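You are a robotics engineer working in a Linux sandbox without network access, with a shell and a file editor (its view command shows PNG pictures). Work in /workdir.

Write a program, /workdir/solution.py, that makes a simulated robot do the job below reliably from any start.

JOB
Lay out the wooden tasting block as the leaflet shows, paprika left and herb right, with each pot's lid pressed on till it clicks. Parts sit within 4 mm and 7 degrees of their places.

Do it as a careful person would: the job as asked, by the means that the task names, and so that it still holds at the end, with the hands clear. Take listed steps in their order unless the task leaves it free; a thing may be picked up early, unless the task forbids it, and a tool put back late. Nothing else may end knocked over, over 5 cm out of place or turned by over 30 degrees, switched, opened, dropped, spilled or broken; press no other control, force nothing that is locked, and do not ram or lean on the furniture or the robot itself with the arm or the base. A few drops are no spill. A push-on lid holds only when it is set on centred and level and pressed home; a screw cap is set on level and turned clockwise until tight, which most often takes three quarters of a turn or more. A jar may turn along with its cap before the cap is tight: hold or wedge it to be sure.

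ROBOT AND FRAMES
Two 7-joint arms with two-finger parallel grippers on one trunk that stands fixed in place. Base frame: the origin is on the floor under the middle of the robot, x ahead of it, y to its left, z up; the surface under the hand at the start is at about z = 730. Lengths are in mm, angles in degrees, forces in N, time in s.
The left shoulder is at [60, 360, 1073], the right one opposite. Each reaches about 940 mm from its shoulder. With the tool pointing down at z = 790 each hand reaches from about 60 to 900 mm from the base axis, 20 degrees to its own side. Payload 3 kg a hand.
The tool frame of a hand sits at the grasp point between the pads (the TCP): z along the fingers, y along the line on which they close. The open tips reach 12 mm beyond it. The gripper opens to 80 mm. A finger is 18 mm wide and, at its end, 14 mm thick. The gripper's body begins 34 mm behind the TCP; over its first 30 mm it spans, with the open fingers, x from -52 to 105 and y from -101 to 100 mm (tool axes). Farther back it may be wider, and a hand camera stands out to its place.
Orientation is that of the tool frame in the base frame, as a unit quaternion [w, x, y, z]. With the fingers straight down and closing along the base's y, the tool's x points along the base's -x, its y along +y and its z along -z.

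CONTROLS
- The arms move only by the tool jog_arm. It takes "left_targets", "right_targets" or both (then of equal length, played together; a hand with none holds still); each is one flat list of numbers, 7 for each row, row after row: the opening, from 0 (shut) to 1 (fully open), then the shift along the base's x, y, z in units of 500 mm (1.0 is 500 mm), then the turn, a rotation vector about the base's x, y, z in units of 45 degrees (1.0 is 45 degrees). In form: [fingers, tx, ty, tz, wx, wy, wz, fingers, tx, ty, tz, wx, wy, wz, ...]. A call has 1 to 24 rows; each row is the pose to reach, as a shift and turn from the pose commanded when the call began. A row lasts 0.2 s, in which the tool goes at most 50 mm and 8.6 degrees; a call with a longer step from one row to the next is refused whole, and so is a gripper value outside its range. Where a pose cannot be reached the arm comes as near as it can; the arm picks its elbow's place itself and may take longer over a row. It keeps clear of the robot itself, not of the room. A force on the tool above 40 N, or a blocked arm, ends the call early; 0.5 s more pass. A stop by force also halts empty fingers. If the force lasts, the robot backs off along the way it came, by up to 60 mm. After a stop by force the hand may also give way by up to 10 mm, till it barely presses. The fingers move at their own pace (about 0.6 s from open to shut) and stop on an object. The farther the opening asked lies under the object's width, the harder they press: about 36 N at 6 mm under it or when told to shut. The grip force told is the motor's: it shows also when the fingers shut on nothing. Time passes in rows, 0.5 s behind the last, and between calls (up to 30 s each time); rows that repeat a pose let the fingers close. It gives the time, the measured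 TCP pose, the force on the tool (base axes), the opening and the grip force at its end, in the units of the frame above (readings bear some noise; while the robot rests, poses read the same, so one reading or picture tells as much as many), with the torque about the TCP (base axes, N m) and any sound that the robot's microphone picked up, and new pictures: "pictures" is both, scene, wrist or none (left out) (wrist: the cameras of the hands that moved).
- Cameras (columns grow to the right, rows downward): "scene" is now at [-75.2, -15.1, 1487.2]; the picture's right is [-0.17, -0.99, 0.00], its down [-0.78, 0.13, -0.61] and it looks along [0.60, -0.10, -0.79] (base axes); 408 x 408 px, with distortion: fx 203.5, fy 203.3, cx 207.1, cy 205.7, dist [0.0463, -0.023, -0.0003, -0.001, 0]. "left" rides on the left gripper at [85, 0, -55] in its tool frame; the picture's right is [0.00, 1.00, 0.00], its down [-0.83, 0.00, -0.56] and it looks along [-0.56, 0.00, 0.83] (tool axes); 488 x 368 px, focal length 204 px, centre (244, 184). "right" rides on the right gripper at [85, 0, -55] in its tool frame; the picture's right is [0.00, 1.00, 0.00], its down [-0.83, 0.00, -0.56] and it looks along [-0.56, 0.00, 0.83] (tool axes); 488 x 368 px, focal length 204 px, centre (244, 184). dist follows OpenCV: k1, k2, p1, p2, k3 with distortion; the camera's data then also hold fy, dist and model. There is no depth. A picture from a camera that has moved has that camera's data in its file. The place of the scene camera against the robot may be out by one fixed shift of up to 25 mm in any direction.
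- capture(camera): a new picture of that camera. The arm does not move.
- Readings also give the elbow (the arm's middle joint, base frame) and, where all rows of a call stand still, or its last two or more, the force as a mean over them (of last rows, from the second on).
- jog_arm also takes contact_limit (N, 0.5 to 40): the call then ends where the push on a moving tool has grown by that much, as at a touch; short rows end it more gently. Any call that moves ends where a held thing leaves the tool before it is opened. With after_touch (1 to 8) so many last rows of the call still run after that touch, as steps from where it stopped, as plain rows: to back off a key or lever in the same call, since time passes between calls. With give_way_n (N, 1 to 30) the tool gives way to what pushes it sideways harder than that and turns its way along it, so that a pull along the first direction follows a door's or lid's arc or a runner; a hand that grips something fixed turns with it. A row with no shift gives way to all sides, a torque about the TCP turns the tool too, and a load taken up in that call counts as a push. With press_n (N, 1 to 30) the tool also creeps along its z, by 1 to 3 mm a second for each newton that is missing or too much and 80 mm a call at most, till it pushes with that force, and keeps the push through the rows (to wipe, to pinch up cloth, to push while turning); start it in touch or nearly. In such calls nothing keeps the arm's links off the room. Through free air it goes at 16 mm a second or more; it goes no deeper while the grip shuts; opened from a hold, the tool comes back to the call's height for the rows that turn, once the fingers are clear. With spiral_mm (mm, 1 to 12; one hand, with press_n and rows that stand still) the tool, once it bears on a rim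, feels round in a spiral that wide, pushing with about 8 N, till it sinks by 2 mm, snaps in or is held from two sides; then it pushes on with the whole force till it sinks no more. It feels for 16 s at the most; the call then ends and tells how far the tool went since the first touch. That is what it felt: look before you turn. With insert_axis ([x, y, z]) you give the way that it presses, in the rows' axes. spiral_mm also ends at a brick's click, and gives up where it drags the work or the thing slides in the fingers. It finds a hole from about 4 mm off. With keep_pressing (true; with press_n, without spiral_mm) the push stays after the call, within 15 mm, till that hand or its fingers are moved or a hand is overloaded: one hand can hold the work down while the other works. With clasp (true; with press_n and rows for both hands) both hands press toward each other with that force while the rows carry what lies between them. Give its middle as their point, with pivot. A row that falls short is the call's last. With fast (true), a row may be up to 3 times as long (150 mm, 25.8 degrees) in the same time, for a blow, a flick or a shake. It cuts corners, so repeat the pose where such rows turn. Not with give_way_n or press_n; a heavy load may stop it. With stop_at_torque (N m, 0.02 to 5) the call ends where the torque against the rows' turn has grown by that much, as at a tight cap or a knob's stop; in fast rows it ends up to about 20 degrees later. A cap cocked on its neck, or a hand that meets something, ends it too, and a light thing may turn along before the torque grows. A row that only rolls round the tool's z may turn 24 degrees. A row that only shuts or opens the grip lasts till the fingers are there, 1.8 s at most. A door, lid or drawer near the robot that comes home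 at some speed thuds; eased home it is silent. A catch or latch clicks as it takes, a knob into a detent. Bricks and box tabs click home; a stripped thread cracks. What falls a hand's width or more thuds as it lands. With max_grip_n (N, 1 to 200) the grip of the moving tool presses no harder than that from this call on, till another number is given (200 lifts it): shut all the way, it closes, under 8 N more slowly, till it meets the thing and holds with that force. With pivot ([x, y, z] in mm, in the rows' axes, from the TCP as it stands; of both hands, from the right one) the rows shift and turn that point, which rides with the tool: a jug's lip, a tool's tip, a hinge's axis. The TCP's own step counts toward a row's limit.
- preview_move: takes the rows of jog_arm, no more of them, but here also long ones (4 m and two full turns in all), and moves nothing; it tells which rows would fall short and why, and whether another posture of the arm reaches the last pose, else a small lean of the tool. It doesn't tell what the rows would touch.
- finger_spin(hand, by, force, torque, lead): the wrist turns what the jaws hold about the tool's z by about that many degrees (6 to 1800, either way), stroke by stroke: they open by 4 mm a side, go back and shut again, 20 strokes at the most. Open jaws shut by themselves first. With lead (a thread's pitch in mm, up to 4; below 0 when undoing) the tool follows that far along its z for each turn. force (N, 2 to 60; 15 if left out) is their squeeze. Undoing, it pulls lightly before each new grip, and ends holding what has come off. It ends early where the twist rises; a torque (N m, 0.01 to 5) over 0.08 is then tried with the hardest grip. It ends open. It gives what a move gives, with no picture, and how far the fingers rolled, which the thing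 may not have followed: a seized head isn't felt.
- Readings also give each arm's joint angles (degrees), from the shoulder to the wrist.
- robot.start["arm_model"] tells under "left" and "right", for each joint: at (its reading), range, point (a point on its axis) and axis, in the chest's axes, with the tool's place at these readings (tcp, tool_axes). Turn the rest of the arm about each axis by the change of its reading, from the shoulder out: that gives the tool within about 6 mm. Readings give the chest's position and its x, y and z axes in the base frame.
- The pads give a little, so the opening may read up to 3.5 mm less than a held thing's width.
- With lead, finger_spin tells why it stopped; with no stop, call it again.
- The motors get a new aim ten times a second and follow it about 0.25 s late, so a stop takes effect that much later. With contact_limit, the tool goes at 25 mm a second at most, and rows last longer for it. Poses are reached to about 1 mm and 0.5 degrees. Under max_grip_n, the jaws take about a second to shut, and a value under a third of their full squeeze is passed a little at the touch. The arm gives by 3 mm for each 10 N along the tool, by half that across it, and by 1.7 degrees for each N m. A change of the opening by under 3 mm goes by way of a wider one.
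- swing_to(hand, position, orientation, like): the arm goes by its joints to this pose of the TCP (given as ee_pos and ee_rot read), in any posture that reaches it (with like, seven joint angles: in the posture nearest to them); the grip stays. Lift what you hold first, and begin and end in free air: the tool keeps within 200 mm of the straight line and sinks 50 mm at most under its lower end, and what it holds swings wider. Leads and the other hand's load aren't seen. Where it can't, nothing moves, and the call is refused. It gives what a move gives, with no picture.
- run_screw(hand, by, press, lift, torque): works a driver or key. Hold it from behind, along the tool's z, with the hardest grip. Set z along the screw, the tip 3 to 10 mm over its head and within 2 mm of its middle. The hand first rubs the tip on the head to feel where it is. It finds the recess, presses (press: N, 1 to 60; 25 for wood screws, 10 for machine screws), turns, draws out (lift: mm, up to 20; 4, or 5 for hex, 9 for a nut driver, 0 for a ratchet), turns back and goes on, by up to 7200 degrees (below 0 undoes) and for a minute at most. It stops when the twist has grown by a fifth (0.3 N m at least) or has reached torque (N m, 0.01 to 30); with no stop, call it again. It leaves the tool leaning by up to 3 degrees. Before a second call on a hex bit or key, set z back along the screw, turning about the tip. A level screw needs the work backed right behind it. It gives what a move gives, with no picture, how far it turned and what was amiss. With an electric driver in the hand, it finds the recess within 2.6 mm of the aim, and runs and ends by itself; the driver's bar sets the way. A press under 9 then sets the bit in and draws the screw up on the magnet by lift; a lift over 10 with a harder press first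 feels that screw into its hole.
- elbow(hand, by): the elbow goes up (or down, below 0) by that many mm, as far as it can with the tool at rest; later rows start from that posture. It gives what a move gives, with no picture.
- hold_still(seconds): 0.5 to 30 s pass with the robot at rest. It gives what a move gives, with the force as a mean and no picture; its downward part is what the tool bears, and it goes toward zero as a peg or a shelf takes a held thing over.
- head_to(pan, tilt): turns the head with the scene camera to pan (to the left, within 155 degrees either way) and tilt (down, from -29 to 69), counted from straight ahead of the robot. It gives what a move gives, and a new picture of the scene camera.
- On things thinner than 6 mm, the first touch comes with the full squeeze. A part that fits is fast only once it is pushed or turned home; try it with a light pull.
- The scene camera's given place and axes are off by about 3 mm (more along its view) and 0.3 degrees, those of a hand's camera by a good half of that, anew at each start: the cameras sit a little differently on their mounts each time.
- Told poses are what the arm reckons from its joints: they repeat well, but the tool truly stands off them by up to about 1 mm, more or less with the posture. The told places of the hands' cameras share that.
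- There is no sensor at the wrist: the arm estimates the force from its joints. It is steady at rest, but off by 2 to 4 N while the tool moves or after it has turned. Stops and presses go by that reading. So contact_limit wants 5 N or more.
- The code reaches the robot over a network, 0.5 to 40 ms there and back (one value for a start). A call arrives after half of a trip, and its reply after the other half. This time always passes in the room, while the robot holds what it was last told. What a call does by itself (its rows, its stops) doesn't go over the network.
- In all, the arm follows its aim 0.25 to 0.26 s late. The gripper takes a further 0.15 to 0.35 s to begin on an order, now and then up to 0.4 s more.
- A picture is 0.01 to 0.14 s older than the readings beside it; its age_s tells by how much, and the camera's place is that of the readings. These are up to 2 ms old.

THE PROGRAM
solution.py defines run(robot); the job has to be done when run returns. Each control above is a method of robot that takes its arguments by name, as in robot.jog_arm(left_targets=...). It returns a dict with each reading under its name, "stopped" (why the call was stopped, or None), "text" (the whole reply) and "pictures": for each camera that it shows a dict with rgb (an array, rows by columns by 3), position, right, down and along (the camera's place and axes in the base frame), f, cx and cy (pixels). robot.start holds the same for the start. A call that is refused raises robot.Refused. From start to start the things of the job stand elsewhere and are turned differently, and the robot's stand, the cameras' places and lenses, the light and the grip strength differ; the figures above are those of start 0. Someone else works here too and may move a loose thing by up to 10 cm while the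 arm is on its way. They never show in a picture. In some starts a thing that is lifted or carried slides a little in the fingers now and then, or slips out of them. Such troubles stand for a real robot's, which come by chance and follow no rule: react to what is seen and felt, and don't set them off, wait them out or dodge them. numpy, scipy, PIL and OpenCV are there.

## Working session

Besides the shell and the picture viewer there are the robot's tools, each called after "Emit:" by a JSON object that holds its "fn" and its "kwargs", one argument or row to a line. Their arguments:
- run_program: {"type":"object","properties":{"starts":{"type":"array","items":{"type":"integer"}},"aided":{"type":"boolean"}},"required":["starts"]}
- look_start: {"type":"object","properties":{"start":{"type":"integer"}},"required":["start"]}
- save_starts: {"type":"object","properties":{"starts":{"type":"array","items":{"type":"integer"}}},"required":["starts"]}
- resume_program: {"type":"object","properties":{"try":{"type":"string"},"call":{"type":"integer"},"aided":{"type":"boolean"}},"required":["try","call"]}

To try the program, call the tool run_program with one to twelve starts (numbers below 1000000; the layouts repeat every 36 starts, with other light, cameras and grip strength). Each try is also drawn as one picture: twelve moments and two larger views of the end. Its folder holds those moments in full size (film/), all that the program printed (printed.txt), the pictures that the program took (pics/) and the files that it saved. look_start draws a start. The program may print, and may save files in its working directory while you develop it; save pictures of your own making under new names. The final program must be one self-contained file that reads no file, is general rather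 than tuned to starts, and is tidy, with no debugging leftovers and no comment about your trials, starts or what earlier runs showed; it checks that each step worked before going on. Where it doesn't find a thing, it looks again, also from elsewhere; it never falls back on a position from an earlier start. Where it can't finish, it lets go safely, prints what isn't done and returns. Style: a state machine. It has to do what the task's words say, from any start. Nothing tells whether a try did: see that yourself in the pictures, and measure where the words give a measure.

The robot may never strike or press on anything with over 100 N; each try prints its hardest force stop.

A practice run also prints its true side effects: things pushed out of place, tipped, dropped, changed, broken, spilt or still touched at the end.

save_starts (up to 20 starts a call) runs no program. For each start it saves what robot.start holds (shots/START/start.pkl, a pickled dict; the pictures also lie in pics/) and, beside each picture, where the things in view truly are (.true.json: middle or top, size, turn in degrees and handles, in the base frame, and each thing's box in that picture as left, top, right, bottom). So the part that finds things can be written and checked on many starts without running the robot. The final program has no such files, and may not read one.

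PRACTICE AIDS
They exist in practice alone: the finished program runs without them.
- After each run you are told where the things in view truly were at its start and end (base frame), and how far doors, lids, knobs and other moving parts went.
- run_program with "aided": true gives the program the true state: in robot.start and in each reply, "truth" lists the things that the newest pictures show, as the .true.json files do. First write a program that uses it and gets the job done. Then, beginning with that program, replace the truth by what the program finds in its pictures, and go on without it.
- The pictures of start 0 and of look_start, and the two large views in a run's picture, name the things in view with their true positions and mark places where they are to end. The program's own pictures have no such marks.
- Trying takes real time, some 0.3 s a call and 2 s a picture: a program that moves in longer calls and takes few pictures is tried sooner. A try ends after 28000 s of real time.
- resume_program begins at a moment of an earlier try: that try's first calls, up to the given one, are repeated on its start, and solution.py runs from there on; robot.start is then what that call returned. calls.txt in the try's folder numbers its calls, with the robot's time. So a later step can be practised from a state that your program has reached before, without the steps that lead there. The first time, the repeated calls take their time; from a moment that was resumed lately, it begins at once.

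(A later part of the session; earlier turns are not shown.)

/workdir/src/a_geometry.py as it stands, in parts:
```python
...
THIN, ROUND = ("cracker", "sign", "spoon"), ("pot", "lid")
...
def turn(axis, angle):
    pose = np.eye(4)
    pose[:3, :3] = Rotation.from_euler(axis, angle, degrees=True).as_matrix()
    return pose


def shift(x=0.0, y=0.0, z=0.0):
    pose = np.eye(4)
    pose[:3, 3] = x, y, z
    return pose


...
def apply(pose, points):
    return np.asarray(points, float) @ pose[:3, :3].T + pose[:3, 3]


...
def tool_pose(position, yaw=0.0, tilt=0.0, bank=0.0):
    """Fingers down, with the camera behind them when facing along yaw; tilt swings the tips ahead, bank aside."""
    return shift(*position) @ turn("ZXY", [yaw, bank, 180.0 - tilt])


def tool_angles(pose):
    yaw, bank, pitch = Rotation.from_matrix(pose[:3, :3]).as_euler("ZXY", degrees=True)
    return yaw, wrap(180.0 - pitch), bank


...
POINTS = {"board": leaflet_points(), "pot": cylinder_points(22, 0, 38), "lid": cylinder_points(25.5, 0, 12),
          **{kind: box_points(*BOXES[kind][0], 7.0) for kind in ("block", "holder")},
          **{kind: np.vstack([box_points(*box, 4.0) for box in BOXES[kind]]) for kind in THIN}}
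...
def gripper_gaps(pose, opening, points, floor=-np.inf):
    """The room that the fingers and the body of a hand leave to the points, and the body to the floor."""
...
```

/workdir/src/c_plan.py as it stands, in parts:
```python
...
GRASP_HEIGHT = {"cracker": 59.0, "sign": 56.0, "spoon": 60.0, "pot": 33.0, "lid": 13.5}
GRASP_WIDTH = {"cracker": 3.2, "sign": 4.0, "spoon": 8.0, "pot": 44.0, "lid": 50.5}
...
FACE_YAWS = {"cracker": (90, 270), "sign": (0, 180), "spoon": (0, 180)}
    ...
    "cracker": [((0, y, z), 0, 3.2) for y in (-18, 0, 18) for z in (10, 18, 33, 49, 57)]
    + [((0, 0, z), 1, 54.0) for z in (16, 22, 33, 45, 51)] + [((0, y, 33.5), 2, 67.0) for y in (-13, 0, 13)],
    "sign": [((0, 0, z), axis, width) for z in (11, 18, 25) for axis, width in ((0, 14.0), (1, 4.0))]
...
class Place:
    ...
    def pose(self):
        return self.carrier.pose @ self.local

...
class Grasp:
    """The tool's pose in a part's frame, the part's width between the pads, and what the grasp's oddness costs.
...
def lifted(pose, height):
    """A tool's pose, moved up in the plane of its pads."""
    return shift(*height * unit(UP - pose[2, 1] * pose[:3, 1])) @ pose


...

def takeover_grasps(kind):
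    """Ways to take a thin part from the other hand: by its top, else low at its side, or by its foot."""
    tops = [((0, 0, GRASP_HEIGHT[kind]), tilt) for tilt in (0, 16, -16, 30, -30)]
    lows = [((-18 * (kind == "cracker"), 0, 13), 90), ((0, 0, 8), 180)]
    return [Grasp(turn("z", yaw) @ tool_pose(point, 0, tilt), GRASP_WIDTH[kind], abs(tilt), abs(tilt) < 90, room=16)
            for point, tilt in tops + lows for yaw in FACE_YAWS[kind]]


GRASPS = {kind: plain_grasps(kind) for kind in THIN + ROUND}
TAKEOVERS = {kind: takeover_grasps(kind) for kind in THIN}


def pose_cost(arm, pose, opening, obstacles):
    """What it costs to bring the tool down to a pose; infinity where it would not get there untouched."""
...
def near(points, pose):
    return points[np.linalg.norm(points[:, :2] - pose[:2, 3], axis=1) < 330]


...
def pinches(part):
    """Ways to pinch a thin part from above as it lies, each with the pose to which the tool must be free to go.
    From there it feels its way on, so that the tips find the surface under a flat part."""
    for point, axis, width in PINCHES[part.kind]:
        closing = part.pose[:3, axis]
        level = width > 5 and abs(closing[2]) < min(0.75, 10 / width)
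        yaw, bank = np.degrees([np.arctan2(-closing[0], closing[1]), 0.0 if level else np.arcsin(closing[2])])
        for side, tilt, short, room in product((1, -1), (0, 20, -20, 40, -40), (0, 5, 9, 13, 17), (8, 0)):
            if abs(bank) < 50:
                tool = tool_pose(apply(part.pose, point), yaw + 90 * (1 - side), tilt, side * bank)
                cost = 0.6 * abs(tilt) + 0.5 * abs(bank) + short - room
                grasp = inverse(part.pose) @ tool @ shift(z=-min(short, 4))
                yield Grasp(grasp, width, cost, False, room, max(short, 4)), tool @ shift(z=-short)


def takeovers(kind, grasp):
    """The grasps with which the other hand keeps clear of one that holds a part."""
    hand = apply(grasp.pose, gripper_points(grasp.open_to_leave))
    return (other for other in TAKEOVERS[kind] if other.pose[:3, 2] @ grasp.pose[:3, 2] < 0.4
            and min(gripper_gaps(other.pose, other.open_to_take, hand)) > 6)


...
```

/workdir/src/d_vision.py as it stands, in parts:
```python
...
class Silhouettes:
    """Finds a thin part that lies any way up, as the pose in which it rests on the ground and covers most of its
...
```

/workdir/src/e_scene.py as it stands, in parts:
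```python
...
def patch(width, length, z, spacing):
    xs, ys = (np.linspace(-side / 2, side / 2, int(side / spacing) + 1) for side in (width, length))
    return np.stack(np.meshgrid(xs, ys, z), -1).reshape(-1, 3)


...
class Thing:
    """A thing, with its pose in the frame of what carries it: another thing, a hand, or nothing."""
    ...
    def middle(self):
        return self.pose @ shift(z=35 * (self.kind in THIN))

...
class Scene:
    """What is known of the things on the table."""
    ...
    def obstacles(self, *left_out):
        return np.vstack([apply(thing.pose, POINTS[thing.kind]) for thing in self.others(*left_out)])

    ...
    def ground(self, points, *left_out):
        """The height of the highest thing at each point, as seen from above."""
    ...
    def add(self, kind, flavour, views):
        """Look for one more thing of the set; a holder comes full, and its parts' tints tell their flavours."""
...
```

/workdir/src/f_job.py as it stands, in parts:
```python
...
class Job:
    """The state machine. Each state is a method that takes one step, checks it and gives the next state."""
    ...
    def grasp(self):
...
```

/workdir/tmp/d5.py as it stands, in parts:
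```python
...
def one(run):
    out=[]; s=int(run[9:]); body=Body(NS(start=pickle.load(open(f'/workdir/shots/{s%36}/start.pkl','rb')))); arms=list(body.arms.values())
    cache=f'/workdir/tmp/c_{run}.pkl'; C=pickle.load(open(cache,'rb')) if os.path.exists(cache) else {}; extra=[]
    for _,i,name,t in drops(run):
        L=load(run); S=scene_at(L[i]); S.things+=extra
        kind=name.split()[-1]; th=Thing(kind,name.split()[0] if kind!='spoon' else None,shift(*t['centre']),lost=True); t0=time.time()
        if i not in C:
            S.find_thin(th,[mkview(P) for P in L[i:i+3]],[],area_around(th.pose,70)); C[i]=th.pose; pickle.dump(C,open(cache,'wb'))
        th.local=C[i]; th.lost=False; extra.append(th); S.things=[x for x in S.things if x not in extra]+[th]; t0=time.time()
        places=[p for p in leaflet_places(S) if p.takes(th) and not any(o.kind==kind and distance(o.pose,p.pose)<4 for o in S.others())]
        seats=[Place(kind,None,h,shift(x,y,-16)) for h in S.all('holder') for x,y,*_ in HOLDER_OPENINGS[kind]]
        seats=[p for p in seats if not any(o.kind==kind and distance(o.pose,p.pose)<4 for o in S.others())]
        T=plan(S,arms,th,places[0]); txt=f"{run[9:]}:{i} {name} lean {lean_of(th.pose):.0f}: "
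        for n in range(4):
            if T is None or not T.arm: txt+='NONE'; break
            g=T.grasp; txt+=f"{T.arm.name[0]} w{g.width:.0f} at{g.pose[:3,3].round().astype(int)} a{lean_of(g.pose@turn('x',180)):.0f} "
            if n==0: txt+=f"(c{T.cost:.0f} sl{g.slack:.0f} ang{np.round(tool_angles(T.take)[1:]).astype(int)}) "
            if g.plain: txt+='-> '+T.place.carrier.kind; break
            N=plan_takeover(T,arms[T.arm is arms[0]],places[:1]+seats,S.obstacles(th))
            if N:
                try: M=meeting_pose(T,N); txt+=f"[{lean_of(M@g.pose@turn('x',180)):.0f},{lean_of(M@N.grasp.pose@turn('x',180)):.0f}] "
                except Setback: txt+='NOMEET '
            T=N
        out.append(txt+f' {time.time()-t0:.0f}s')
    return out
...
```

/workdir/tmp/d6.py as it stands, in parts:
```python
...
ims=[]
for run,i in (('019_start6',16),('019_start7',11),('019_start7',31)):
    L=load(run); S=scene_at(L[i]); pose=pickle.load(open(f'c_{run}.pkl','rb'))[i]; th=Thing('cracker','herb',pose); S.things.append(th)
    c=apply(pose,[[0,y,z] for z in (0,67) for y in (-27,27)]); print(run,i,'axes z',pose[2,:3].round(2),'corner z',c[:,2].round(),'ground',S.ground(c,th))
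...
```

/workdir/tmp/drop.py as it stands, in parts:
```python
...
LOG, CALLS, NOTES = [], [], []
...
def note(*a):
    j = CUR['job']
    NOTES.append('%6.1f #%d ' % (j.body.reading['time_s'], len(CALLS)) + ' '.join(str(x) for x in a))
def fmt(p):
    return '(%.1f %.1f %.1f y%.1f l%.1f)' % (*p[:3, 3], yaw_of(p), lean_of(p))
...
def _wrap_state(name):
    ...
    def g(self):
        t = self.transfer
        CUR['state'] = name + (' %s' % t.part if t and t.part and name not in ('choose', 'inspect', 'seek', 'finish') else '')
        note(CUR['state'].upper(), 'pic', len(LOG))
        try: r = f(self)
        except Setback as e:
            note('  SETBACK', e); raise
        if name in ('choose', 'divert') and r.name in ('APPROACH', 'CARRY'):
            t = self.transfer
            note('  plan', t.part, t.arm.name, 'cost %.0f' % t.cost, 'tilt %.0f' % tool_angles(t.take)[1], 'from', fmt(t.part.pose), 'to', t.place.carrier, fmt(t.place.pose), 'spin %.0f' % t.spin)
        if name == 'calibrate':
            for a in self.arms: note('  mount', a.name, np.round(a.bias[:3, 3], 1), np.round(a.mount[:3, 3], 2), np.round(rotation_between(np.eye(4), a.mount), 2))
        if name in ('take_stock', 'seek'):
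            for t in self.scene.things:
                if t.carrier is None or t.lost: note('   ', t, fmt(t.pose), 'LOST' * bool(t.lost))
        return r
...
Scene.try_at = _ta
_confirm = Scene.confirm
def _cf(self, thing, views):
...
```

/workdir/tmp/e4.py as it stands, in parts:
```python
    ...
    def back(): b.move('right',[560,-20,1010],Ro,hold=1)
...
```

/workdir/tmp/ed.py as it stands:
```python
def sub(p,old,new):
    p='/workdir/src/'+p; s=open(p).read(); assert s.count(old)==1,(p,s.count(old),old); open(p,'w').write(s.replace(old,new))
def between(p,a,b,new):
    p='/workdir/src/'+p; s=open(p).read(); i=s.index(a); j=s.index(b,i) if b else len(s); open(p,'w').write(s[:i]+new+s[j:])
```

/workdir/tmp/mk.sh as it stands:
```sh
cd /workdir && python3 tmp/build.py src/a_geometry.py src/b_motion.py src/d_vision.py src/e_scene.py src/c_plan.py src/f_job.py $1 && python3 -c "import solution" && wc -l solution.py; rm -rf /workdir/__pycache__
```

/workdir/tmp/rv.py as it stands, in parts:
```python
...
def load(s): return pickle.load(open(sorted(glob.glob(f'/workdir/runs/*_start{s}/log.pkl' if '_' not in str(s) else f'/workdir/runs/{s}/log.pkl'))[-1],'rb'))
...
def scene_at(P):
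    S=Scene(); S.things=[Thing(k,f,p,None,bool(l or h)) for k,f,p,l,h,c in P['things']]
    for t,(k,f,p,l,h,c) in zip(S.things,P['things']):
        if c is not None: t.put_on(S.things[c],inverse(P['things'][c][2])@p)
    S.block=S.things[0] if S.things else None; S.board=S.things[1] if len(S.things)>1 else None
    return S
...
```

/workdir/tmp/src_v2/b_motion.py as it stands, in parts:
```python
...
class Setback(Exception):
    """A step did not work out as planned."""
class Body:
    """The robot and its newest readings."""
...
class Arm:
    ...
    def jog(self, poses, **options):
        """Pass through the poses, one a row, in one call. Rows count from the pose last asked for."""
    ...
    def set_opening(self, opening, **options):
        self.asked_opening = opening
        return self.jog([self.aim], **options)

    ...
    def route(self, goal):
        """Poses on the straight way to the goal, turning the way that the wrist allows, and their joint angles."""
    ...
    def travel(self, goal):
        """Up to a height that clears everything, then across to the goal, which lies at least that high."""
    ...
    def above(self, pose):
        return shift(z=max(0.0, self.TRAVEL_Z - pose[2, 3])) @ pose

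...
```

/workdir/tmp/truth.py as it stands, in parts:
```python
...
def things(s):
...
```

View /workdir/tmp/v.png

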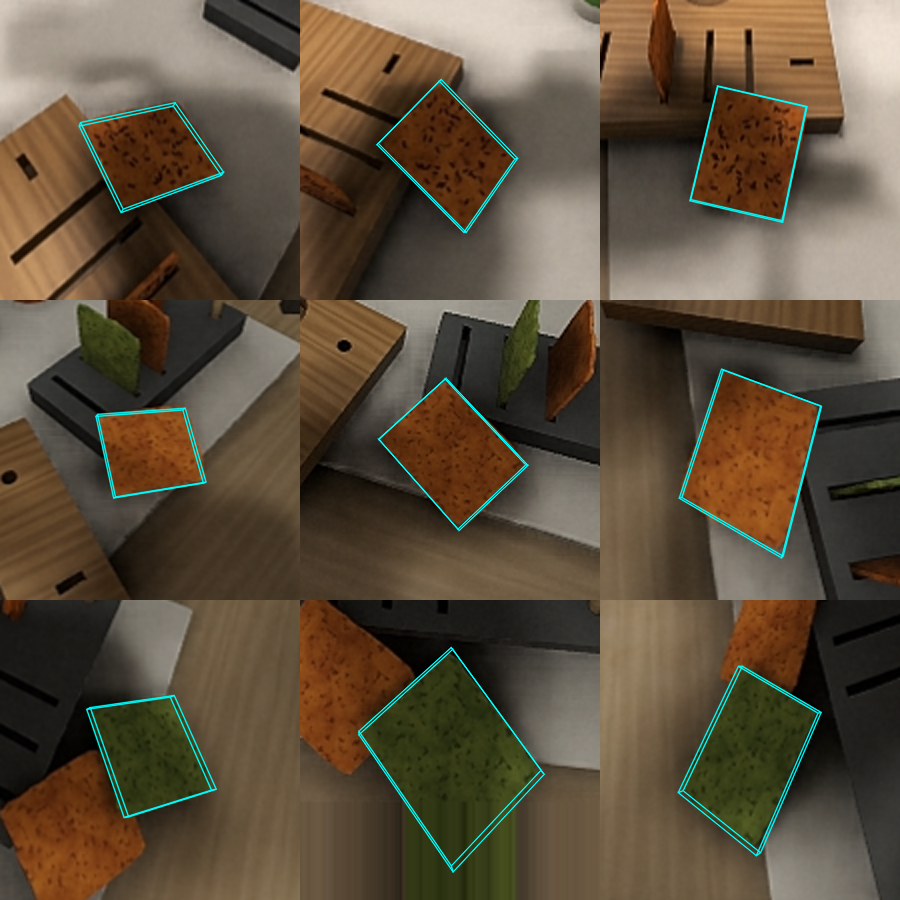

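```bash
cd /workdir/tmp && cat > d7.py <<'E'
from d2 import *
for run,i in (('019_start6',16),('019_start7',11),('019_start7',31)):
    s=int(run[9:]); arms=list(Body(NS(start=pickle.load(open(f'/workdir/shots/{s%36}/start.pkl','rb')))).arms.values())
    L=load(run); S=scene_at(L[i]); pose=pickle.load(open(f'c_{run}.pkl','rb'))[i]; th=Thing('cracker','herb',pose); S.things.append(th)
    ob=S.obstacles(th); fl=patch(170,170,0,4)+th.middle[:3,3]; ob=near(np.vstack([ob,np.c_[fl[:,:2],S.ground(fl,th)]]),pose); own=apply(pose,POINTS['cracker']); R=[]
    for g,free in pinches(th):
        if g.width<10: continue
        a=min(min(gripper_gaps(lifted(pose@g.pose,h),g.open_to_take,own)) for h in (0,12,24,36)); f,b=gripper_gaps(free,g.open_to_take,ob,740); c=gripper_gaps(free,g.width,ob)[0]
        R.append((min(a-2.5,f-2,b-4,c-.5),g,a,f,b,c,free))
    print(run,i)
    for m,g,a,f,b,c,free in sorted(R,key=lambda r:-r[0])[:4]: print('  ',g.width,g.pose[:3,3].round(),np.round(tool_angles(free)),'own %.1f f %.1f b %.1f c %.1f'%(a,f,b,c),g.slack,[round(pose_cost(x,free,g.open_to_take,ob),0) for x in arms],bool(next(takeovers('cracker',g),None)))
E
python3 d7.py
```

```text
019_start6 16
   54.0 [-4.  0. 22.] [67. 20.  0.] own 10.5 f 9.8 b 13.3 c 12.2 17 [inf, np.float64(1.0)] False
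   54.0 [-4.  0. 22.] [-113.  -20.    0.] own 10.5 f 9.8 b 23.5 c 12.2 17 [inf, 0.0] False
   54.0 [-4.  0. 16.] [-113.  -20.    0.] own 10.4 f 9.6 b 27.9 c 9.6 17 [inf, 0.0] False
   54.0 [-4.  0. 16.] [67. 20.  0.] own 10.4 f 9.6 b 10.6 c 9.6 17 [inf, np.float64(5.0)] False
019_start7 11
   67.0 [-4. 13. 34.] [-30.  20.  17.] own 6.5 f 2.2 b 15.8 c 2.2 17 [np.float64(4.0), np.float64(4.0)] False
   67.0 [-4. 13. 34.] [-30.  20.  17.] own 6.5 f 2.2 b 15.8 c 2.2 17 [np.float64(4.0), np.float64(4.0)] False
   67.0 [-4. 13. 34.] [150. -20. -17.] own 6.5 f 2.2 b 15.8 c 2.2 17 [np.float64(4.0), np.float64(11.0)] False
   67.0 [-4. 13. 34.] [150. -20. -17.] own 6.5 f 2.2 b 15.8 c 2.2 17 [np.float64(4.0), np.float64(11.0)] False
019_start7 31
   54.0 [-4. -0. 32.] [-139.  -40.    0.] own 6.5 f 3.7 b 10.4 c 3.6 17 [inf, np.float64(7.0)] False
   54.0 [-4. -0. 32.] [-139.  -40.    0.] own 10.5 f 3.7 b 10.4 c 3.6 17 [inf, np.float64(7.0)] False
   67.0 [ -4. -14.  34.] [-46.   0.  21.] own 6.5 f 2.6 b 18.1 c 4.9 17 [inf, np.float64(3.0)] False
   67.0 [ -4. -14.  34.] [-46.   0.  21.] own 6.5 f 2.6 b 18.1 c 4.9 17 [inf, np.float64(3.0)] False
```

```bash
cd /workdir/tmp && python3 - <<'E'
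from ed import *
between('c_plan.py','def takeover_grasps(kind):','GRASPS = ','''def takeover_grasps(kind):
    """Ways to take a thin part from the other hand: by its top, or else by its side or foot, to pass it back."""
    side = 18 * (kind == "cracker")
    tops = [(abs(tilt), (0, 0, GRASP_HEIGHT[kind]), tilt) for tilt in (0, 16, -16, 30, -30)]
    others = [(90, (-side, 0, 13), 90), (100, (0, 0, 8), 180), (110, (-side, 0, 10), 125), (120, (side, 0, 10), -125),
              (130, (-side, 0, 33), 90), (160, (-side, 0, 56), 90), (170, (side, 0, 56), -90)]
    return [Grasp(turn("z", yaw) @ tool_pose(point, 0, tilt), GRASP_WIDTH[kind], cost, abs(tilt) < 90, room=16)
            for cost, point, tilt in tops + others for yaw in FACE_YAWS[kind]]


''')
sub('c_plan.py','@ grasp.pose[:3, 2] < 0.4','@ grasp.pose[:3, 2] < 0.5')
E
python3 d7.py; OMP_NUM_THREADS=1 python3 d5.py | grep -v "^[^[]*-> block"
```

```text
019_start6 16
   54.0 [-4.  0. 22.] [67. 20.  0.] own 10.5 f 9.8 b 13.3 c 12.2 17 [inf, np.float64(1.0)] False
   54.0 [-4.  0. 22.] [-113.  -20.    0.] own 10.5 f 9.8 b 23.5 c 12.2 17 [inf, 0.0] False
   54.0 [-4.  0. 16.] [-113.  -20.    0.] own 10.4 f 9.6 b 27.9 c 9.6 17 [inf, 0.0] False
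   54.0 [-4.  0. 16.] [67. 20.  0.] own 10.4 f 9.6 b 10.6 c 9.6 17 [inf, np.float64(5.0)] False
019_start7 11
   67.0 [-4. 13. 34.] [-30.  20.  17.] own 6.5 f 2.2 b 15.8 c 2.2 17 [np.float64(4.0), np.float64(4.0)] True
   67.0 [-4. 13. 34.] [-30.  20.  17.] own 6.5 f 2.2 b 15.8 c 2.2 17 [np.float64(4.0), np.float64(4.0)] True
   67.0 [-4. 13. 34.] [150. -20. -17.] own 6.5 f 2.2 b 15.8 c 2.2 17 [np.float64(4.0), np.float64(11.0)] True
   67.0 [-4. 13. 34.] [150. -20. -17.] own 6.5 f 2.2 b 15.8 c 2.2 17 [np.float64(4.0), np.float64(11.0)] True
019_start7 31
   54.0 [-4. -0. 32.] [-139.  -40.    0.] own 6.5 f 3.7 b 10.4 c 3.6 17 [inf, np.float64(7.0)] False
   54.0 [-4. -0. 32.] [-139.  -40.    0.] own 10.5 f 3.7 b 10.4 c 3.6 17 [inf, np.float64(7.0)] False
   67.0 [ -4. -14.  34.] [-46.   0.  21.] own 6.5 f 2.6 b 18.1 c 4.9 17 [inf, np.float64(3.0)] True
   67.0 [ -4. -14.  34.] [-46.   0.  21.] own 6.5 f 2.6 b 18.1 c 4.9 17 [inf, np.float64(3.0)] True
19:16 paprika cracker lean 7: r w3 at[ 0  0 59] a0 (c10 sl4 ang[-1 -7]) -> block 0s
19:26 herb cracker lean 30: l w54 at[-3  0 25] a50 (c123 sl9 ang[-20   0]) [76,63] r w3 at[0 0 8] a180 [79,73] l w3 at[ 0  0 59] a30 -> block 10s
3:11 paprika cracker lean 88: r w54 at[ 4  0 44] a108 (c82 sl17 ang[20  0]) [62,50] l w3 at[ 0  0 59] a0 -> block 10s
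3:21 paprika cracker lean 27: l w3 at[  0 -12  67] a8 (c44 sl4 ang[-1 26]) -> block 1s
3:31 herb cracker lean 90: r w54 at[ 4  0 51] a90 (c124 sl17 ang[0 0]) [55,50] l w3 at[0 0 8] a180 [89,91] r w3 at[ 0  0 59] a0 -> block 7s
3:63 herb sign lean 0: r w4 at[ 0  0 56] a0 (c1 sl4 ang[0 0]) -> block 0s
3:73 spoon lean 88: r w8 at[-4 -2 20] a88 (c61 sl9 ang[0 0]) [50,40] l w8 at[ 0  0 60] a0 -> block 0s
4:16 paprika cracker lean 1: r w3 at[ 0  0 67] a0 (c17 sl4 ang[1 1]) -> block 0s
4:26 herb cracker lean 70: l w54 at[-4 -1 16] a90 (c75 sl9 ang[20  0]) [45,48] r w3 at[ 0  0 59] a0 -> block 2s
4:36 herb cracker lean 23: r w3 at[  0 -12  59] a0 (c29 sl4 ang[ 2 23]) -> block 1s
4:46 herb sign lean 37: l w42 at[ 0  0 52] a37 (c102 sl4 ang[0 0]) [85,65] r w4 at[0 0 8] a180 [90,90] l w4 at[ 0  0 56] a0 -> holder 4s
4:56 spoon lean 2: r w8 at[ 0  0 60] a0 (c3 sl4 ang[-1  2]) -> block 0s
6:16 paprika cracker lean 64: NONE 9s
6:26 herb cracker lean 29: l w54 at[-3  0 25] a48 (c121 sl5 ang[20  0]) [75,65] r w3 at[0 0 8] a180 [92,88] l w3 at[ 0  0 59] a0 -> block 10s
6:96 herb sign lean 90: r w14 at[ 0 -4 11] a90 (c65 sl13 ang[0 0]) [44,48] l w4 at[ 0  0 56] a0 -> block 1s
6:106 spoon lean 5: r w8 at[ 0  0 60] a0 (c3 sl4 ang[1 4]) -> block 0s
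7:11 paprika cracker lean 73: l w67 at[-4 13 34] a90 (c148 sl17 ang[20 17]) [58,50] r w3 at[  0 -18  10] a125 [61,68] l w3 at[ 0  0 59] a0 -> block 9s
7:21 paprika cracker lean 30: r w54 at[ 2  0 36] a30 (c117 sl13 ang[0 0]) [85,74] l w3 at[0 0 8] a180 [89,91] r w3 at[ 0  0 59] a0 -> block 12s
7:31 herb cracker lean 69: r w67 at[ -4 -14  34] a90 (c138 sl17 ang[ 0 21]) [52,47] l w3 at[ 0 18 10] a125 [67,66] r w3 at[ 0  0 59] a0 -> block 6s
7:41 paprika sign lean 1: r w4 at[ 0  0 56] a0 (c3 sl4 ang[ 1 -1]) -> block 0s
7:51 spoon lean 94: r w8 at[-2  4 12] a94 (c63 sl9 ang[0 0]) [53,43] l w8 at[ 0  0 60] a0 -> block 0s
8:11 paprika cracker lean 2: r w3 at[ 0  0 59] a0 (c0 sl4 ang[ 2 -1]) -> block 0s
8:21 paprika cracker lean 86: r w54 at[-4  0 51] a86 (c122 sl13 ang[0 0]) [50,67] l w3 at[0 0 8] a180 [89,91] r w3 at[ 0  0 59] a0 -> block 10s
8:28 herb cracker lean 93: r w54 at[ 4  0 16] a93 (c70 sl17 ang[0 0]) [48,50] l w3 at[ 0  0 59] a0 -> block 2s
8:35 herb cracker lean 85: l w67 at[  4 -13  34] a85 (c124 sl17 ang[0 0]) [56,42] r w3 at[ 0 18 10] a125 [67,59] l w3 at[ 0  0 59] a0 -> block 8s
8:42 herb cracker lean 89: r w67 at[ -4 -13  34] a89 (c114 sl17 ang[0 0]) [55,44] l w3 at[ 0 18 13] a90 [39,51] r w3 at[ 0  0 59] a0 -> block 7s
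8:49 paprika sign lean 119: l w14 at[ 0  4 16] a119 (c79 sl17 ang[0 0]) [61,66] r w4 at[ 0  0 56] a0 -> block 2s
8:59 spoon lean 90: l w8 at[-3 -2 12] a90 (c61 sl9 ang[0 0]) [39,52] r w8 at[ 0  0 60] a0 -> block 0s
8:66 spoon lean 106: r w8 at[ 0  0 12] a106 (c52 sl4 ang[0 0]) [66,40] l w8 at[ 0  0 60] a0 -> block 0s
```

```bash
cd /workdir/tmp && python3 - <<'E'
from ed import *
sub('c_plan.py','for z in (16, 22, 33, 45, 51)]','for z in (12, 18, 33, 49, 55)]')
sub('c_plan.py','product((1, -1), (0, 20, -20, 40, -40), (0, 5, 9, 13, 17), (8, 0))','product((1, -1), (0, 14, -14, 28, -28, 42, -42), (0, 5, 9, 13, 17), (8, 0))')
sub('c_plan.py','''    tops = [(abs(tilt), (0, 0, GRASP_HEIGHT[kind]), tilt) for tilt in (0, 16, -16, 30, -30)]''','''    tops = [(abs(tilt) + 2 * up, (0, 0, GRASP_HEIGHT[kind] + up), tilt) for tilt in (0, 16, -16, 30, -30) for up in (0, 5)]''')
E
OMP_NUM_THREADS=1 python3 d5.py | grep -E "NONE|NOMEET|^6:16|^7:11"
cat dev.py > drop.py; cat >> drop.py <<'E'
_carry = Job.carry
def _dc(self):
    t = self.transfer; arm, part = t.arm, t.part
    if not hasattr(self, 'rng'):
        self.rng = np.random.default_rng(int(abs(self.scene.block.pose[0, 3] * 1000))); self.n = self.rng.integers(EVERY); self.seen = set()
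    if part in self.seen: return _carry(self)
    self.seen.add(part); self.n += 1
    if part.kind in KINDS and self.n % EVERY == 0:
        f = self.rng.choice([0, 0, self.rng.uniform(0.1, 0.5), self.rng.uniform(0.5, 1.0)])
        way = arm.route(arm.above(t.put))
        if f: arm.travel(way[int(f * 7.99)][0])
        arm.asked_opening = t.grasp.open_to_take
        d = np.r_[self.rng.normal(0, 8, 2), 10]
        arm.jog([shift(*(d * k)) @ arm.aim for k in (1, 2, 3)])
        note('DROP', part, 'f %.2f' % f, 'pic', len(LOG))
        arm.set_opening(0.0)
        if self.rng.random() < 0.6: raise Setback('practice drop of the %s' % part)
    return _carry(self)
Job.carry = _dc
_lp = leaflet_places
def leaflet_places(scene): return [p for p in _lp(scene) if p.kind in KINDS]
EVERY, KINDS = 2, THIN
E
python3 - <<'E'
s=open('/workdir/tmp/dev.py').read()
for f in ('dev.py','drop.py'):
    s=open('/workdir/tmp/'+f).read()
    s=s.replace("""'spin %.0f' % t.spin)
""","""'spin %.0f' % t.spin, '' if t.grasp.plain else 'PINCH w%.0f at %s' % (t.grasp.width, t.grasp.pose[:3, 3].round()))
        if name == 'take_over':
            t = self.transfer; note('  taken', t.arm.name, t.grasp.plain, t.grasp.pose[:3, 3].round(), 'op', t.arm.opening, self.partner.arm.opening, 'F', self.body.reading[t.arm.name + '_wrist_force'])
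        if name == 'grasp': note('  held op', self.transfer.arm.opening)
""")
    s=s.replace("if t.carrier is None or t.lost: note(","if name == 'take_stock' and t.carrier is None or t.lost or t.astray: note(")
    s=s.replace("_confirm = Scene.confirm","""_search = Silhouettes.search
def _ss(self, area, likely):
    r = _search(self, area, likely); note('    silhouette', self.kind, len(self.views), 'q%.2f' % r[1], fmt(r[0]), 'seat' * any(r[0] is p for p in likely)); return r
Silhouettes.search = _ss
_confirm = Scene.confirm""")
    open('/workdir/tmp/'+f,'w').write(s)
E
cd /workdir; sh tmp/mk.sh tmp/drop.py
```

```text
6:16 paprika cracker lean 64: r w54 at[-4  1 14] a64 (c126 sl9 ang[0 0]) [70,65] l w3 at[0 0 8] a180 [89,91] r w3 at[ 0  0 59] a0 -> block 11s
7:11 paprika cracker lean 73: l w54 at[-3  0 57] a58 (c152 sl17 ang[-14 -18]) [67,63] r w3 at[0 0 8] a180 [92,88] l w3 at[ 0  0 59] a0 -> block 10s
1899 solution.py
```

Emit:
{"fn": "run_program", "kwargs": {
  "starts": [3,8],
  "aided": true
}}

```text
start 3: the program ran to its end; ended at 1119 s after 682 calls; force stops 0; side effects: none; picture: runs/021_start3/film.png
truly, at the start (base frame, mm): tasting block middle [562.0, -146.0, 752.0], turned 17.0 degrees; paprika cracker middle [565.0, -329.0, 777.0], turned -90.0 degrees; paprika cracker middle [569.0, 143.0, 777.0], turned -90.0 degrees; paprika cracker middle [565.0, -385.0, 777.0], turned -90.0 degrees; paprika dip pot middle [743.0, 38.0, 759.0], turned -103.0 degrees; tasting spoon middle [550.0, 37.0, 785.0], turned -90.0 degrees; paprika sign middle [582.0, -430.0, 776.0], turned -90.0 degrees; herb cracker middle [569.0, 171.0, 777.0], turned -90.0 degrees; herb cracker middle [565.0, -357.0, 777.0], turned -90.0 degrees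; herb cracker middle [569.0, 115.0, 777.0], turned -90.0 degrees; herb dip pot middle [662.0, -329.0, 759.0], turned -117.0 degrees; tasting spoon middle [546.0, -463.0, 785.0], turned -90.0 degrees; herb sign middle [586.0, 70.0, 776.0], turned -90.0 degrees; orange pot lid middle [776.0, -462.0, 746.0], turned -165.0 degrees; green pot lid middle [769.0, 158.0, 746.0], turned 97.0 degrees; slotted holder middle [565.0, -396.0, 750.0], turned -90.0 degrees
truly, at the end (base frame, mm): tasting block middle [561.0, -146.0, 752.0], turned 18.0 degrees; paprika cracker middle [532.0, -120.0, 779.0], turned 17.0 degrees; paprika cracker middle [479.0, -134.0, 779.0], turned 17.0 degrees; paprika cracker middle [503.0, -126.0, 779.0], turned 17.0 degrees; paprika dip pot middle [743.0, 38.0, 759.0], turned -103.0 degrees; tasting spoon middle [544.0, -205.0, 762.0], turned 68.0 degrees; paprika sign middle [446.0, -145.0, 778.0], turned -163.0 degrees; herb cracker middle [570.0, -106.0, 779.0], turned 17.0 degrees; herb cracker middle [596.0, -99.0, 779.0], turned -163.0 degrees; herb cracker middle [620.0, -90.0, 779.0], turned 17.0 degrees; herb dip pot middle [662.0, -329.0, 759.0], turned -117.0 degrees; tasting spoon middle [472.0, -214.0, 787.0], turned 17.0 degrees; herb sign middle [653.0, -79.0, 778.0], turned 18.0 degrees; orange pot lid middle [776.0, -462.0, 746.0], turned -165.0 degrees; green pot lid middle [769.0, 158.0, 746.0], turned 97.0 degrees; slotted holder middle [565.0, -396.0, 750.0], turned -90.0 degrees
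CARRY: practice drop of the paprika cracker
OFFER: swing_to was refused: it found no way there; nothing moved
OFFER: swing_to was refused: it found no way there; nothing moved
OFFER: swing_to was refused: it found no way there; nothing moved
OFFER: swing_to was refused: it found no way there; nothing moved
OFFER: swing_to was refused: it found no way there; nothing moved
OFFER: swing_to was refused: it found no way there; nothing moved
OFFER: swing_to was refused: it found no way there; nothing moved
CARRY: practice drop of the paprika cracker
CARRY: the herb cracker slipped out
CARRY: practice drop of the paprika sign
CARRY: the spoon slipped out
GRASP: the fingers did not close on the spoon
GRASP: the fingers did not close on the spoon
GRASP: the fingers did not close on the spoon
GRASP: the fingers did not close on the spoon
GRASP: the fingers did not close on the spoon
Not done: 1 x herb spoon

start 8: the program ran to its end; ended at 868 s after 480 calls; force stops 0; side effects: none; picture: runs/021_start8/film.png
truly, at the start (base frame, mm): tasting block middle [571.0, -159.0, 752.0], turned -61.0 degrees; paprika cracker middle [625.0, -343.0, 777.0], turned -90.0 degrees; paprika cracker middle [625.0, 129.0, 777.0], turned -90.0 degrees; paprika cracker middle [625.0, -399.0, 777.0], turned -90.0 degrees; paprika dip pot middle [792.0, 19.0, 759.0], turned -70.0 degrees; tasting spoon middle [607.0, 23.0, 785.0], turned -90.0 degrees; paprika sign middle [643.0, -444.0, 776.0], turned -90.0 degrees; herb cracker middle [625.0, 157.0, 777.0], turned -90.0 degrees; herb cracker middle [625.0, -371.0, 777.0], turned -90.0 degrees; herb cracker middle [625.0, 101.0, 777.0], turned -90.0 degrees; herb dip pot middle [799.0, -289.0, 759.0], turned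 -61.0 degrees; tasting spoon middle [607.0, -477.0, 785.0], turned -90.0 degrees; herb sign middle [643.0, 56.0, 776.0], turned -90.0 degrees; orange pot lid middle [807.0, -405.0, 746.0], turned -167.0 degrees; green pot lid middle [777.0, 163.0, 746.0], turned 51.0 degrees; slotted holder middle [625.0, 90.0, 750.0], turned -90.0 degrees
truly, at the end (base frame, mm): tasting block middle [571.0, -159.0, 752.0], turned -61.0 degrees; paprika cracker middle [591.0, -123.0, 779.0], turned -61.0 degrees; paprika cracker middle [578.0, -100.0, 779.0], turned -61.0 degrees; paprika cracker middle [625.0, -343.0, 777.0], turned -90.0 degrees; paprika dip pot middle [792.0, 19.0, 759.0], turned -70.0 degrees; tasting spoon middle [488.0, -86.0, 787.0], turned -61.0 degrees; paprika sign middle [550.0, -47.0, 778.0], turned -61.0 degrees; herb cracker middle [614.0, -163.0, 780.0], turned -61.0 degrees; herb cracker middle [624.0, -184.0, 779.0], turned -61.0 degrees; herb cracker middle [638.0, -206.0, 779.0], turned -61.0 degrees; herb dip pot middle [799.0, -289.0, 759.0], turned -61.0 degrees; tasting spoon middle [631.0, -300.0, 744.0], turned -67.0 degrees; herb sign middle [654.0, -237.0, 778.0], turned -61.0 degrees; orange pot lid middle [807.0, -405.0, 746.0], turned -167.0 degrees; green pot lid middle [777.0, 163.0, 746.0], turned 51.0 degrees; slotted holder middle [625.0, -410.0, 750.0], turned -90.0 degrees
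CARRY: the paprika cracker slipped out
CARRY: the herb cracker slipped out
CARRY: practice drop of the herb cracker
CARRY: practice drop of the herb sign
CARRY: the spoon slipped out
Not done: 1 x paprika cracker, 1 x herb spoon
```

```bash
cd /workdir; cat > tmp/nn.sh <<'E'
#!/bin/sh
# usage: nn.sh run from to
awk -v a=$2 -v b=$3 '$1+0>=a && $1+0<=b' /workdir/runs/$1/notes.txt | grep -v -E "  fit |APPROACH|CHOOSE|RECOVER|RELEASE|confirm .* True|INSERT|CARRY|WITHDRAW|DIVERT|GRASP " | cut -c1-${4:-135}
E
chmod +x tmp/nn.sh; tmp/nn.sh 021_start3 60 260; echo ...; tmp/nn.sh 021_start3 840 930; echo; tmp/nn.sh 021_start8 100 240;  echo ...; tmp/nn.sh 021_start8 730 900
```

```text
  77.9 #48   held op 2.6
  77.9 #49   HEARD thud
  79.1 #49 DROP paprika cracker f 0.00 pic 11
  81.1 #51 SEEK pic 11
  87.8 #57     silhouette cracker 3 q0.85 (415.1 -430.5 727.2 y62.3 l86.7) 
 104.3 #63     silhouette cracker 3 q0.88 (416.6 -430.2 727.3 y-10.3 l90.0) 
 104.3 #63     paprika cracker (438.8 -367.0 727.3 y-10.3 l90.0) 
 104.3 #63   plan paprika cracker right cost 123 tilt 0 from (438.8 -367.0 727.3 y-10.3 l90.0) to block (529.7 -119.1 746.0 y17.2 l0.0)
 133.4 #73   held op 53.2
 133.4 #73 OFFER PAPRIKA CRACKER pic 19
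 133.4 #73   SETBACK swing_to was refused: it found no way there; nothing moved
 133.4 #73 OFFER PAPRIKA CRACKER pic 19
 133.4 #73   SETBACK swing_to was refused: it found no way there; nothing moved
 133.4 #73 OFFER PAPRIKA CRACKER pic 19
 133.4 #73   SETBACK swing_to was refused: it found no way there; nothing moved
 133.4 #73 OFFER PAPRIKA CRACKER pic 19
 133.4 #73   SETBACK swing_to was refused: it found no way there; nothing moved
 133.4 #73 OFFER PAPRIKA CRACKER pic 19
 133.4 #73   SETBACK swing_to was refused: it found no way there; nothing moved
 133.4 #73 OFFER PAPRIKA CRACKER pic 19
 133.4 #73   SETBACK swing_to was refused: it found no way there; nothing moved
 133.4 #73 OFFER PAPRIKA CRACKER pic 19
 133.4 #73   SETBACK swing_to was refused: it found no way there; nothing moved
 133.4 #73 OFFER PAPRIKA CRACKER pic 19
 148.6 #80 TAKE_OVER PAPRIKA CRACKER pic 19
 154.1 #83   taken left False [-0. -0.  8.] op 2.8 53.2 F [-1.7, -0.8, 3.7]
 162.6 #87 OFFER PAPRIKA CRACKER pic 19
 183.3 #95 TAKE_OVER PAPRIKA CRACKER pic 19
 188.8 #98   taken right True [ 0.  0. 59.] op 2.8 2.8 F [-0.1, 1.6, 2.5]
 197.3 #103   plan paprika cracker right cost 2 tilt 94 from (520.2 -0.0 970.1 y-3.6 l93.2) to block (529.7 -119.1 746.0 y17.2 l0.0) sp
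 210.3 #112     touch 8 left 1.9 op 2.6
 214.9 #116   plan paprika cracker right cost 8 tilt -0 from (564.1 -385.1 744.0 y-90.6 l0.0) to block (504.6 -127.1 746.0 y17.3 l0.0) 
 228.0 #126   held op 2.4
 237.5 #132     touch 8 left 0.3 op 2.4
 241.8 #136   plan paprika cracker right cost 8 tilt 0 from (568.4 143.1 744.0 y-90.6 l0.0) to block (479.8 -134.9 746.0 y17.2 l0.0) sp
 256.1 #146   held op 2.4
 260.0 #148   HEARD thud
...
 842.6 #514 SEEK pic 130
 856.6 #524     silhouette spoon 3 q0.22 (635.6 -176.3 765.5 y-61.2 l90.8) 
 876.8 #536     silhouette spoon 6 q0.23 (583.0 -216.1 762.1 y-112.2 l81.0) 
 890.2 #542     silhouette spoon 3 q0.36 (633.3 -174.9 767.8 y-12.2 l48.1) 
 890.2 #542     spoon (633.3 -174.9 767.8 y-12.2 l48.1) 
 890.2 #542   plan spoon left cost 30 tilt -32 from (633.3 -174.9 767.8 y-12.2 l48.1) to block (471.9 -213.4 746.0 y17.5 l0.0) spin 0 
 907.6 #553   SETBACK the fingers did not close on the spoon
 912.4 #556 SEEK pic 141
 924.5 #565     silhouette spoon 3 q0.23 (508.3 -195.4 781.8 y66.1 l103.3) 

 106.5 #68   held op 2.7
 106.5 #69   HEARD thud
 107.6 #69 DROP paprika cracker f 0.00 pic 16
 113.4 #74   SETBACK the paprika cracker slipped out
 117.8 #77 SEEK pic 18
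 124.6 #83     silhouette cracker 3 q0.00 (674.5 -211.7 736.8 y84.7 l99.7) 
 148.3 #95     silhouette cracker 6 q0.67 (685.6 -434.2 745.3 y-94.7 l97.3) 
 168.5 #101     silhouette cracker 3 q0.82 (693.1 -500.0 737.4 y-44.9 l90.1) 
 168.5 #101     paprika cracker (690.9 -433.1 737.3 y-44.9 l89.9) 
 168.5 #101   plan paprika cracker right cost 7 tilt 0 from (625.9 131.2 744.0 y-90.0 l0.0) to block (578.3 -99.6 746.0 y-61.4 l0.0) sp
 196.2 #112   held op 2.7
 205.4 #118     touch 8 left -0.9 op 2.7
 209.6 #122   plan herb cracker right cost 1 tilt -0 from (626.1 157.2 744.0 y-90.2 l0.0) to block (611.8 -161.3 746.0 y-61.5 l0.0) spi
 229.9 #132   held op 2.7
 229.9 #133   HEARD thud
 231.0 #133 DROP herb cracker f 0.00 pic 34
 236.3 #138   SETBACK the herb cracker slipped out
...
 738.0 #401   held op 5.9
 739.2 #403   HEARD thud
 740.3 #403 DROP spoon f 0.51 pic 93
 744.4 #408   SETBACK the spoon slipped out
 748.6 #411 SEEK pic 95
 754.0 #417     silhouette spoon 3 q0.75 (592.4 -314.0 747.9 y-69.6 l93.1) 
 765.6 #423     silhouette spoon 3 q0.84 (592.3 -314.6 747.4 y110.3 l92.5) 
 765.6 #423     paprika cracker (690.9 -433.1 737.3 y-44.9 l89.9) 
 765.6 #423     spoon (592.3 -314.6 747.4 y110.3 l92.5) 
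 765.6 #423   plan paprika cracker right cost 127 tilt 0 from (690.9 -433.1 737.3 y-44.9 l89.9) to block (566.9 -77.1 746.0 y-61.5 l0.0
 789.0 #433   held op 66.2
 789.0 #433 OFFER PAPRIKA CRACKER pic 103
 798.6 #438 TAKE_OVER PAPRIKA CRACKER pic 103
 803.0 #441   STOPPED stopped in row 1 (right hand): the held thing left the tool; the commanded pose is now the measured one
 804.2 #441   taken left False [ -0. -18.  10.] op 2.7 51.6 F [-1.9, 1.1, -0.2]
 812.7 #447 OFFER PAPRIKA CRACKER pic 103
 821.9 #453 TAKE_OVER PAPRIKA CRACKER pic 103
 827.4 #456   taken right True [ 0.  0. 59.] op 2.7 2.7 F [-1.1, -0.2, 0.3]
 836.0 #461   plan paprika cracker right cost 0 tilt -59 from (520.1 0.8 969.3 y-174.6 l60.8) to holder (625.7 -343.3 744.0 y-90.2 l0.0
 846.8 #468     touch 8 left 0.3 op 2.7
 851.1 #472 INSPECT pic 106
 864.3 #478 FINISH pic 109
 867.6 #480 END cpu 205
```

```bash
cd /workdir; grep -n -i "swing_to" runs/021_start3/calls.txt | sed -n 22,34p | cut -c1-220; python3 tmp/rv.py 0.9 3 021_start3:130 021_start3:131 021_start3:132 021_start8:24 021_start8:25 021_start8:99
```

```text
30:30 45.6 s swing_to
31:31 46.9 s swing_to
33:33 49.2 s swing_to
35:35 51.5 s swing_to
37:37 62.4 s swing_to
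38:38 64.5 s swing_to
40:40 68.3 s swing_to
52:52 83.3 s swing_to
54:54 85.6 s swing_to
56:56 87.8 s swing_to
58:58 99.8 s swing_to
60:60 102.0 s swing_to
62:62 104.3 s swing_to
```

View /workdir/tmp/v.png

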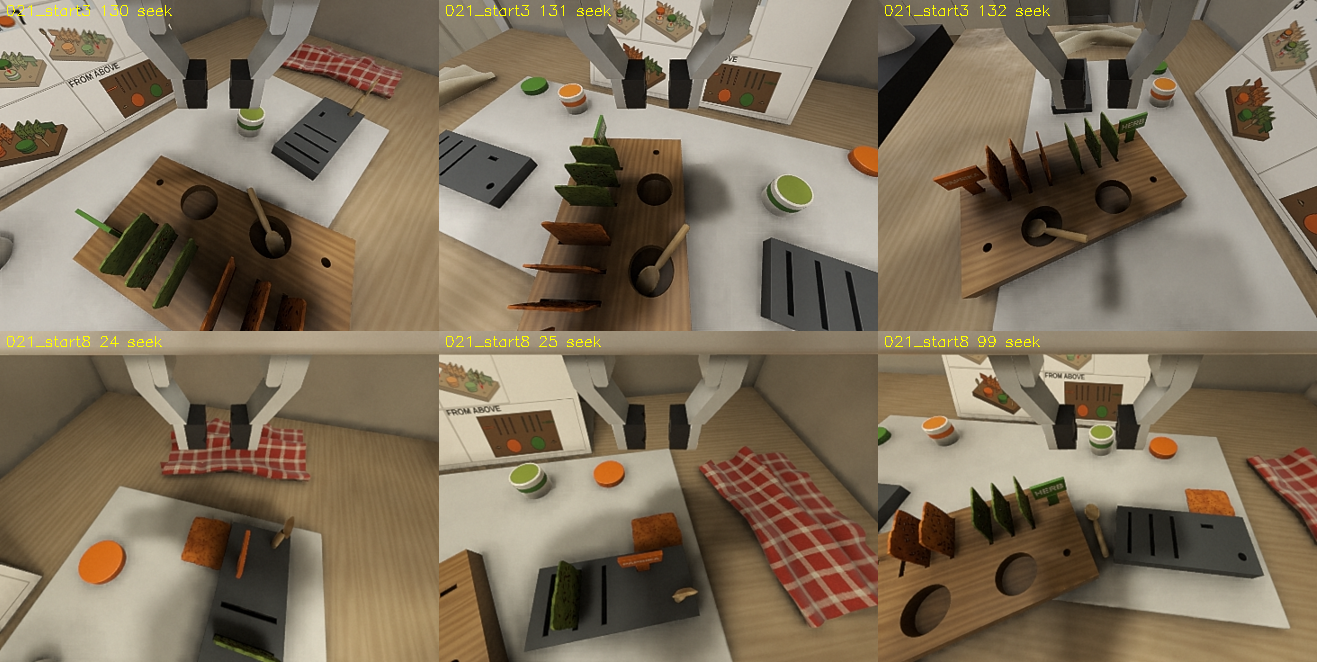

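```bash
cd /workdir; sed -n 72,88p runs/021_start3/calls.txt | cut -c1-150; cat > tmp/r2.py <<'E'
from rv import *
C=pickle.load(open('/workdir/runs/021_start3/calls.pkl','rb'))
for n in range(72,83):
    c=C[n]; r=c[2]; print(n+1,c[0],c[1].get('hand'),np.round(c[1].get('position',[])),np.round(c[1].get('like',[])),'R',np.round(r['right_joint angles']))
E
python3 tmp/r2.py
```

```text
72 130.9 s jog_arm
73 133.4 s jog_arm
74 137.8 s swing_to
75 139.8 s swing_to
76 140.9 s jog_arm
77 143.2 s swing_to
78 144.8 s swing_to
79 147.0 s swing_to
80 148.6 s swing_to
81 150.5 s jog_arm
82 153.0 s jog_arm
83 154.1 s jog_arm
84 155.6 s jog_arm
85 158.1 s jog_arm
86 160.9 s swing_to
87 162.6 s swing_to
88 165.2 s swing_to
73 jog_arm None [] [] R [ 41. -22. -55. 160. -31.  37. -57.]
74 swing_to right [ 437. -368.  917.] [ 125.   25. -120.  160.   42.   36. -107.] R [ 123.   26. -118.  160.   44.   37. -108.]
75 swing_to right [538. -48. 966.] [ 108.   23.  -75.  134.   93.   30. -155.] R [ 107.   20.  -73.  134.   92.   28. -155.]
76 jog_arm None [] [] R [ 107.   20.  -73.  134.   91.   28. -155.]
77 swing_to left [421. 393. 932.] [ 107.   23. -110.  147.   20.   62.   17.] R [ 107.   20.  -73.  134.   91.   28. -155.]
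78 swing_to left [441. 285. 953.] [ 86.  21. -87. 134.  38.  87.  55.] R [ 107.   20.  -73.  134.   91.   28. -155.]
79 swing_to left [471. 122. 985.] [ 120.   23. -107.  150.  102.   75.   95.] R [ 107.   20.  -73.  134.   91.   28. -155.]
80 swing_to left [480.  68. 996.] [ 137.   23. -108.  153.  137.   56.   98.] R [ 107.   20.  -73.  134.   91.   28. -155.]
81 jog_arm None [] [] R [ 107.   20.  -73.  134.   91.   28. -155.]
82 jog_arm None [] [] R [ 107.   20.  -73.  134.   91.   28. -155.]
83 jog_arm None [] [] R [ 106.   20.  -73.  134.   92.   28. -155.]
```

```bash
cd /workdir; sed -i 's/range(72,83)/range(59,73)/' tmp/r2.py; sed -i "s/,'R',np.round/,np.round(r['right_ee_pos']),'R',np.round/" tmp/r2.py; python3 tmp/r2.py; python3 -c "
import pickle; s=pickle.load(open('shots/3/start.pkl','rb')); print(s['arm_model']['right']['range'])"
```

```text
60 swing_to right [ 411. -399.  925.] [ 128.   28. -128.  162.   34.   41.  -24.] [ 411. -399.  925.] R [ 125.   29. -125.  162.   36.   42.  -26.]
[[-164.0, 164.0], [-99.0, 99.0], [-164.0, 164.0], [6.0, 174.0], [-164.0, 164.0], [-33.0, 179.0], [-209.0, 119.0]]Traceback (most recent call last):
  File "/workdir/tmp/r2.py", line 4, in <module>
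    c=C[n]; r=c[2]; print(n+1,c[0],c[1].get('hand'),np.round(c[1].get('position',[])),np.round(c[1].get('like',[])),np.round(r['right_ee_pos']),'R',np.round(r['right_joint angles']))
                                                                                                                             ~^^^^^^^^^^^^^^^^
KeyError: 'right_ee_pos'
```

```bash
cd /workdir; sed -i "s/c=C\[n\]; r=c\[2\];/c=C[n]; r=c[2]\n    if c[0]!='capture':/" tmp/r2.py; python3 tmp/r2.py
```

```text
60 swing_to right [ 411. -399.  925.] [ 128.   28. -128.  162.   34.   41.  -24.] [ 411. -399.  925.] R [ 125.   29. -125.  162.   36.   42.  -26.]
62 swing_to right [ 411. -399.  925.] [ 128.   28. -128.  162.   34.   41.  -89.] [ 411. -398.  925.] R [ 126.   29. -126.  162.   36.   42.  -91.]
64 jog_arm None [] [] [ 411. -398.  925.] R [ 126.   29. -126.  162.   36.   42.  -91.]
65 swing_to right [ 423. -413.  910.] [ 116.   25. -118.  160.   36.   39. -105.] [ 422. -413.  910.] R [ 115.   26. -117.  160.   39.   39. -106.]
67 jog_arm None [] [] [ 422. -413.  777.] R [  40.   21.  -35.  155.   57.   14. -121.]
69 jog_arm None [] [] [ 422. -413.  762.] R [  36.   24.  -30.  153.   63.   13. -126.]
70 jog_arm None [] [] [ 422. -413.  742.] R [  31.   27.  -25.  151.   70.   12. -131.]
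71 jog_arm None [] [] [ 422. -413.  742.] R [  31.   27.  -25.  151.   70.   12. -131.]
72 jog_arm None [] [] [ 422. -413.  767.] R [  36.   22.  -32.  154.   60.   13. -123.]
73 jog_arm None [] [] [ 423. -414.  910.] R [ 41. -22. -55. 160. -31.  37. -57.]
```

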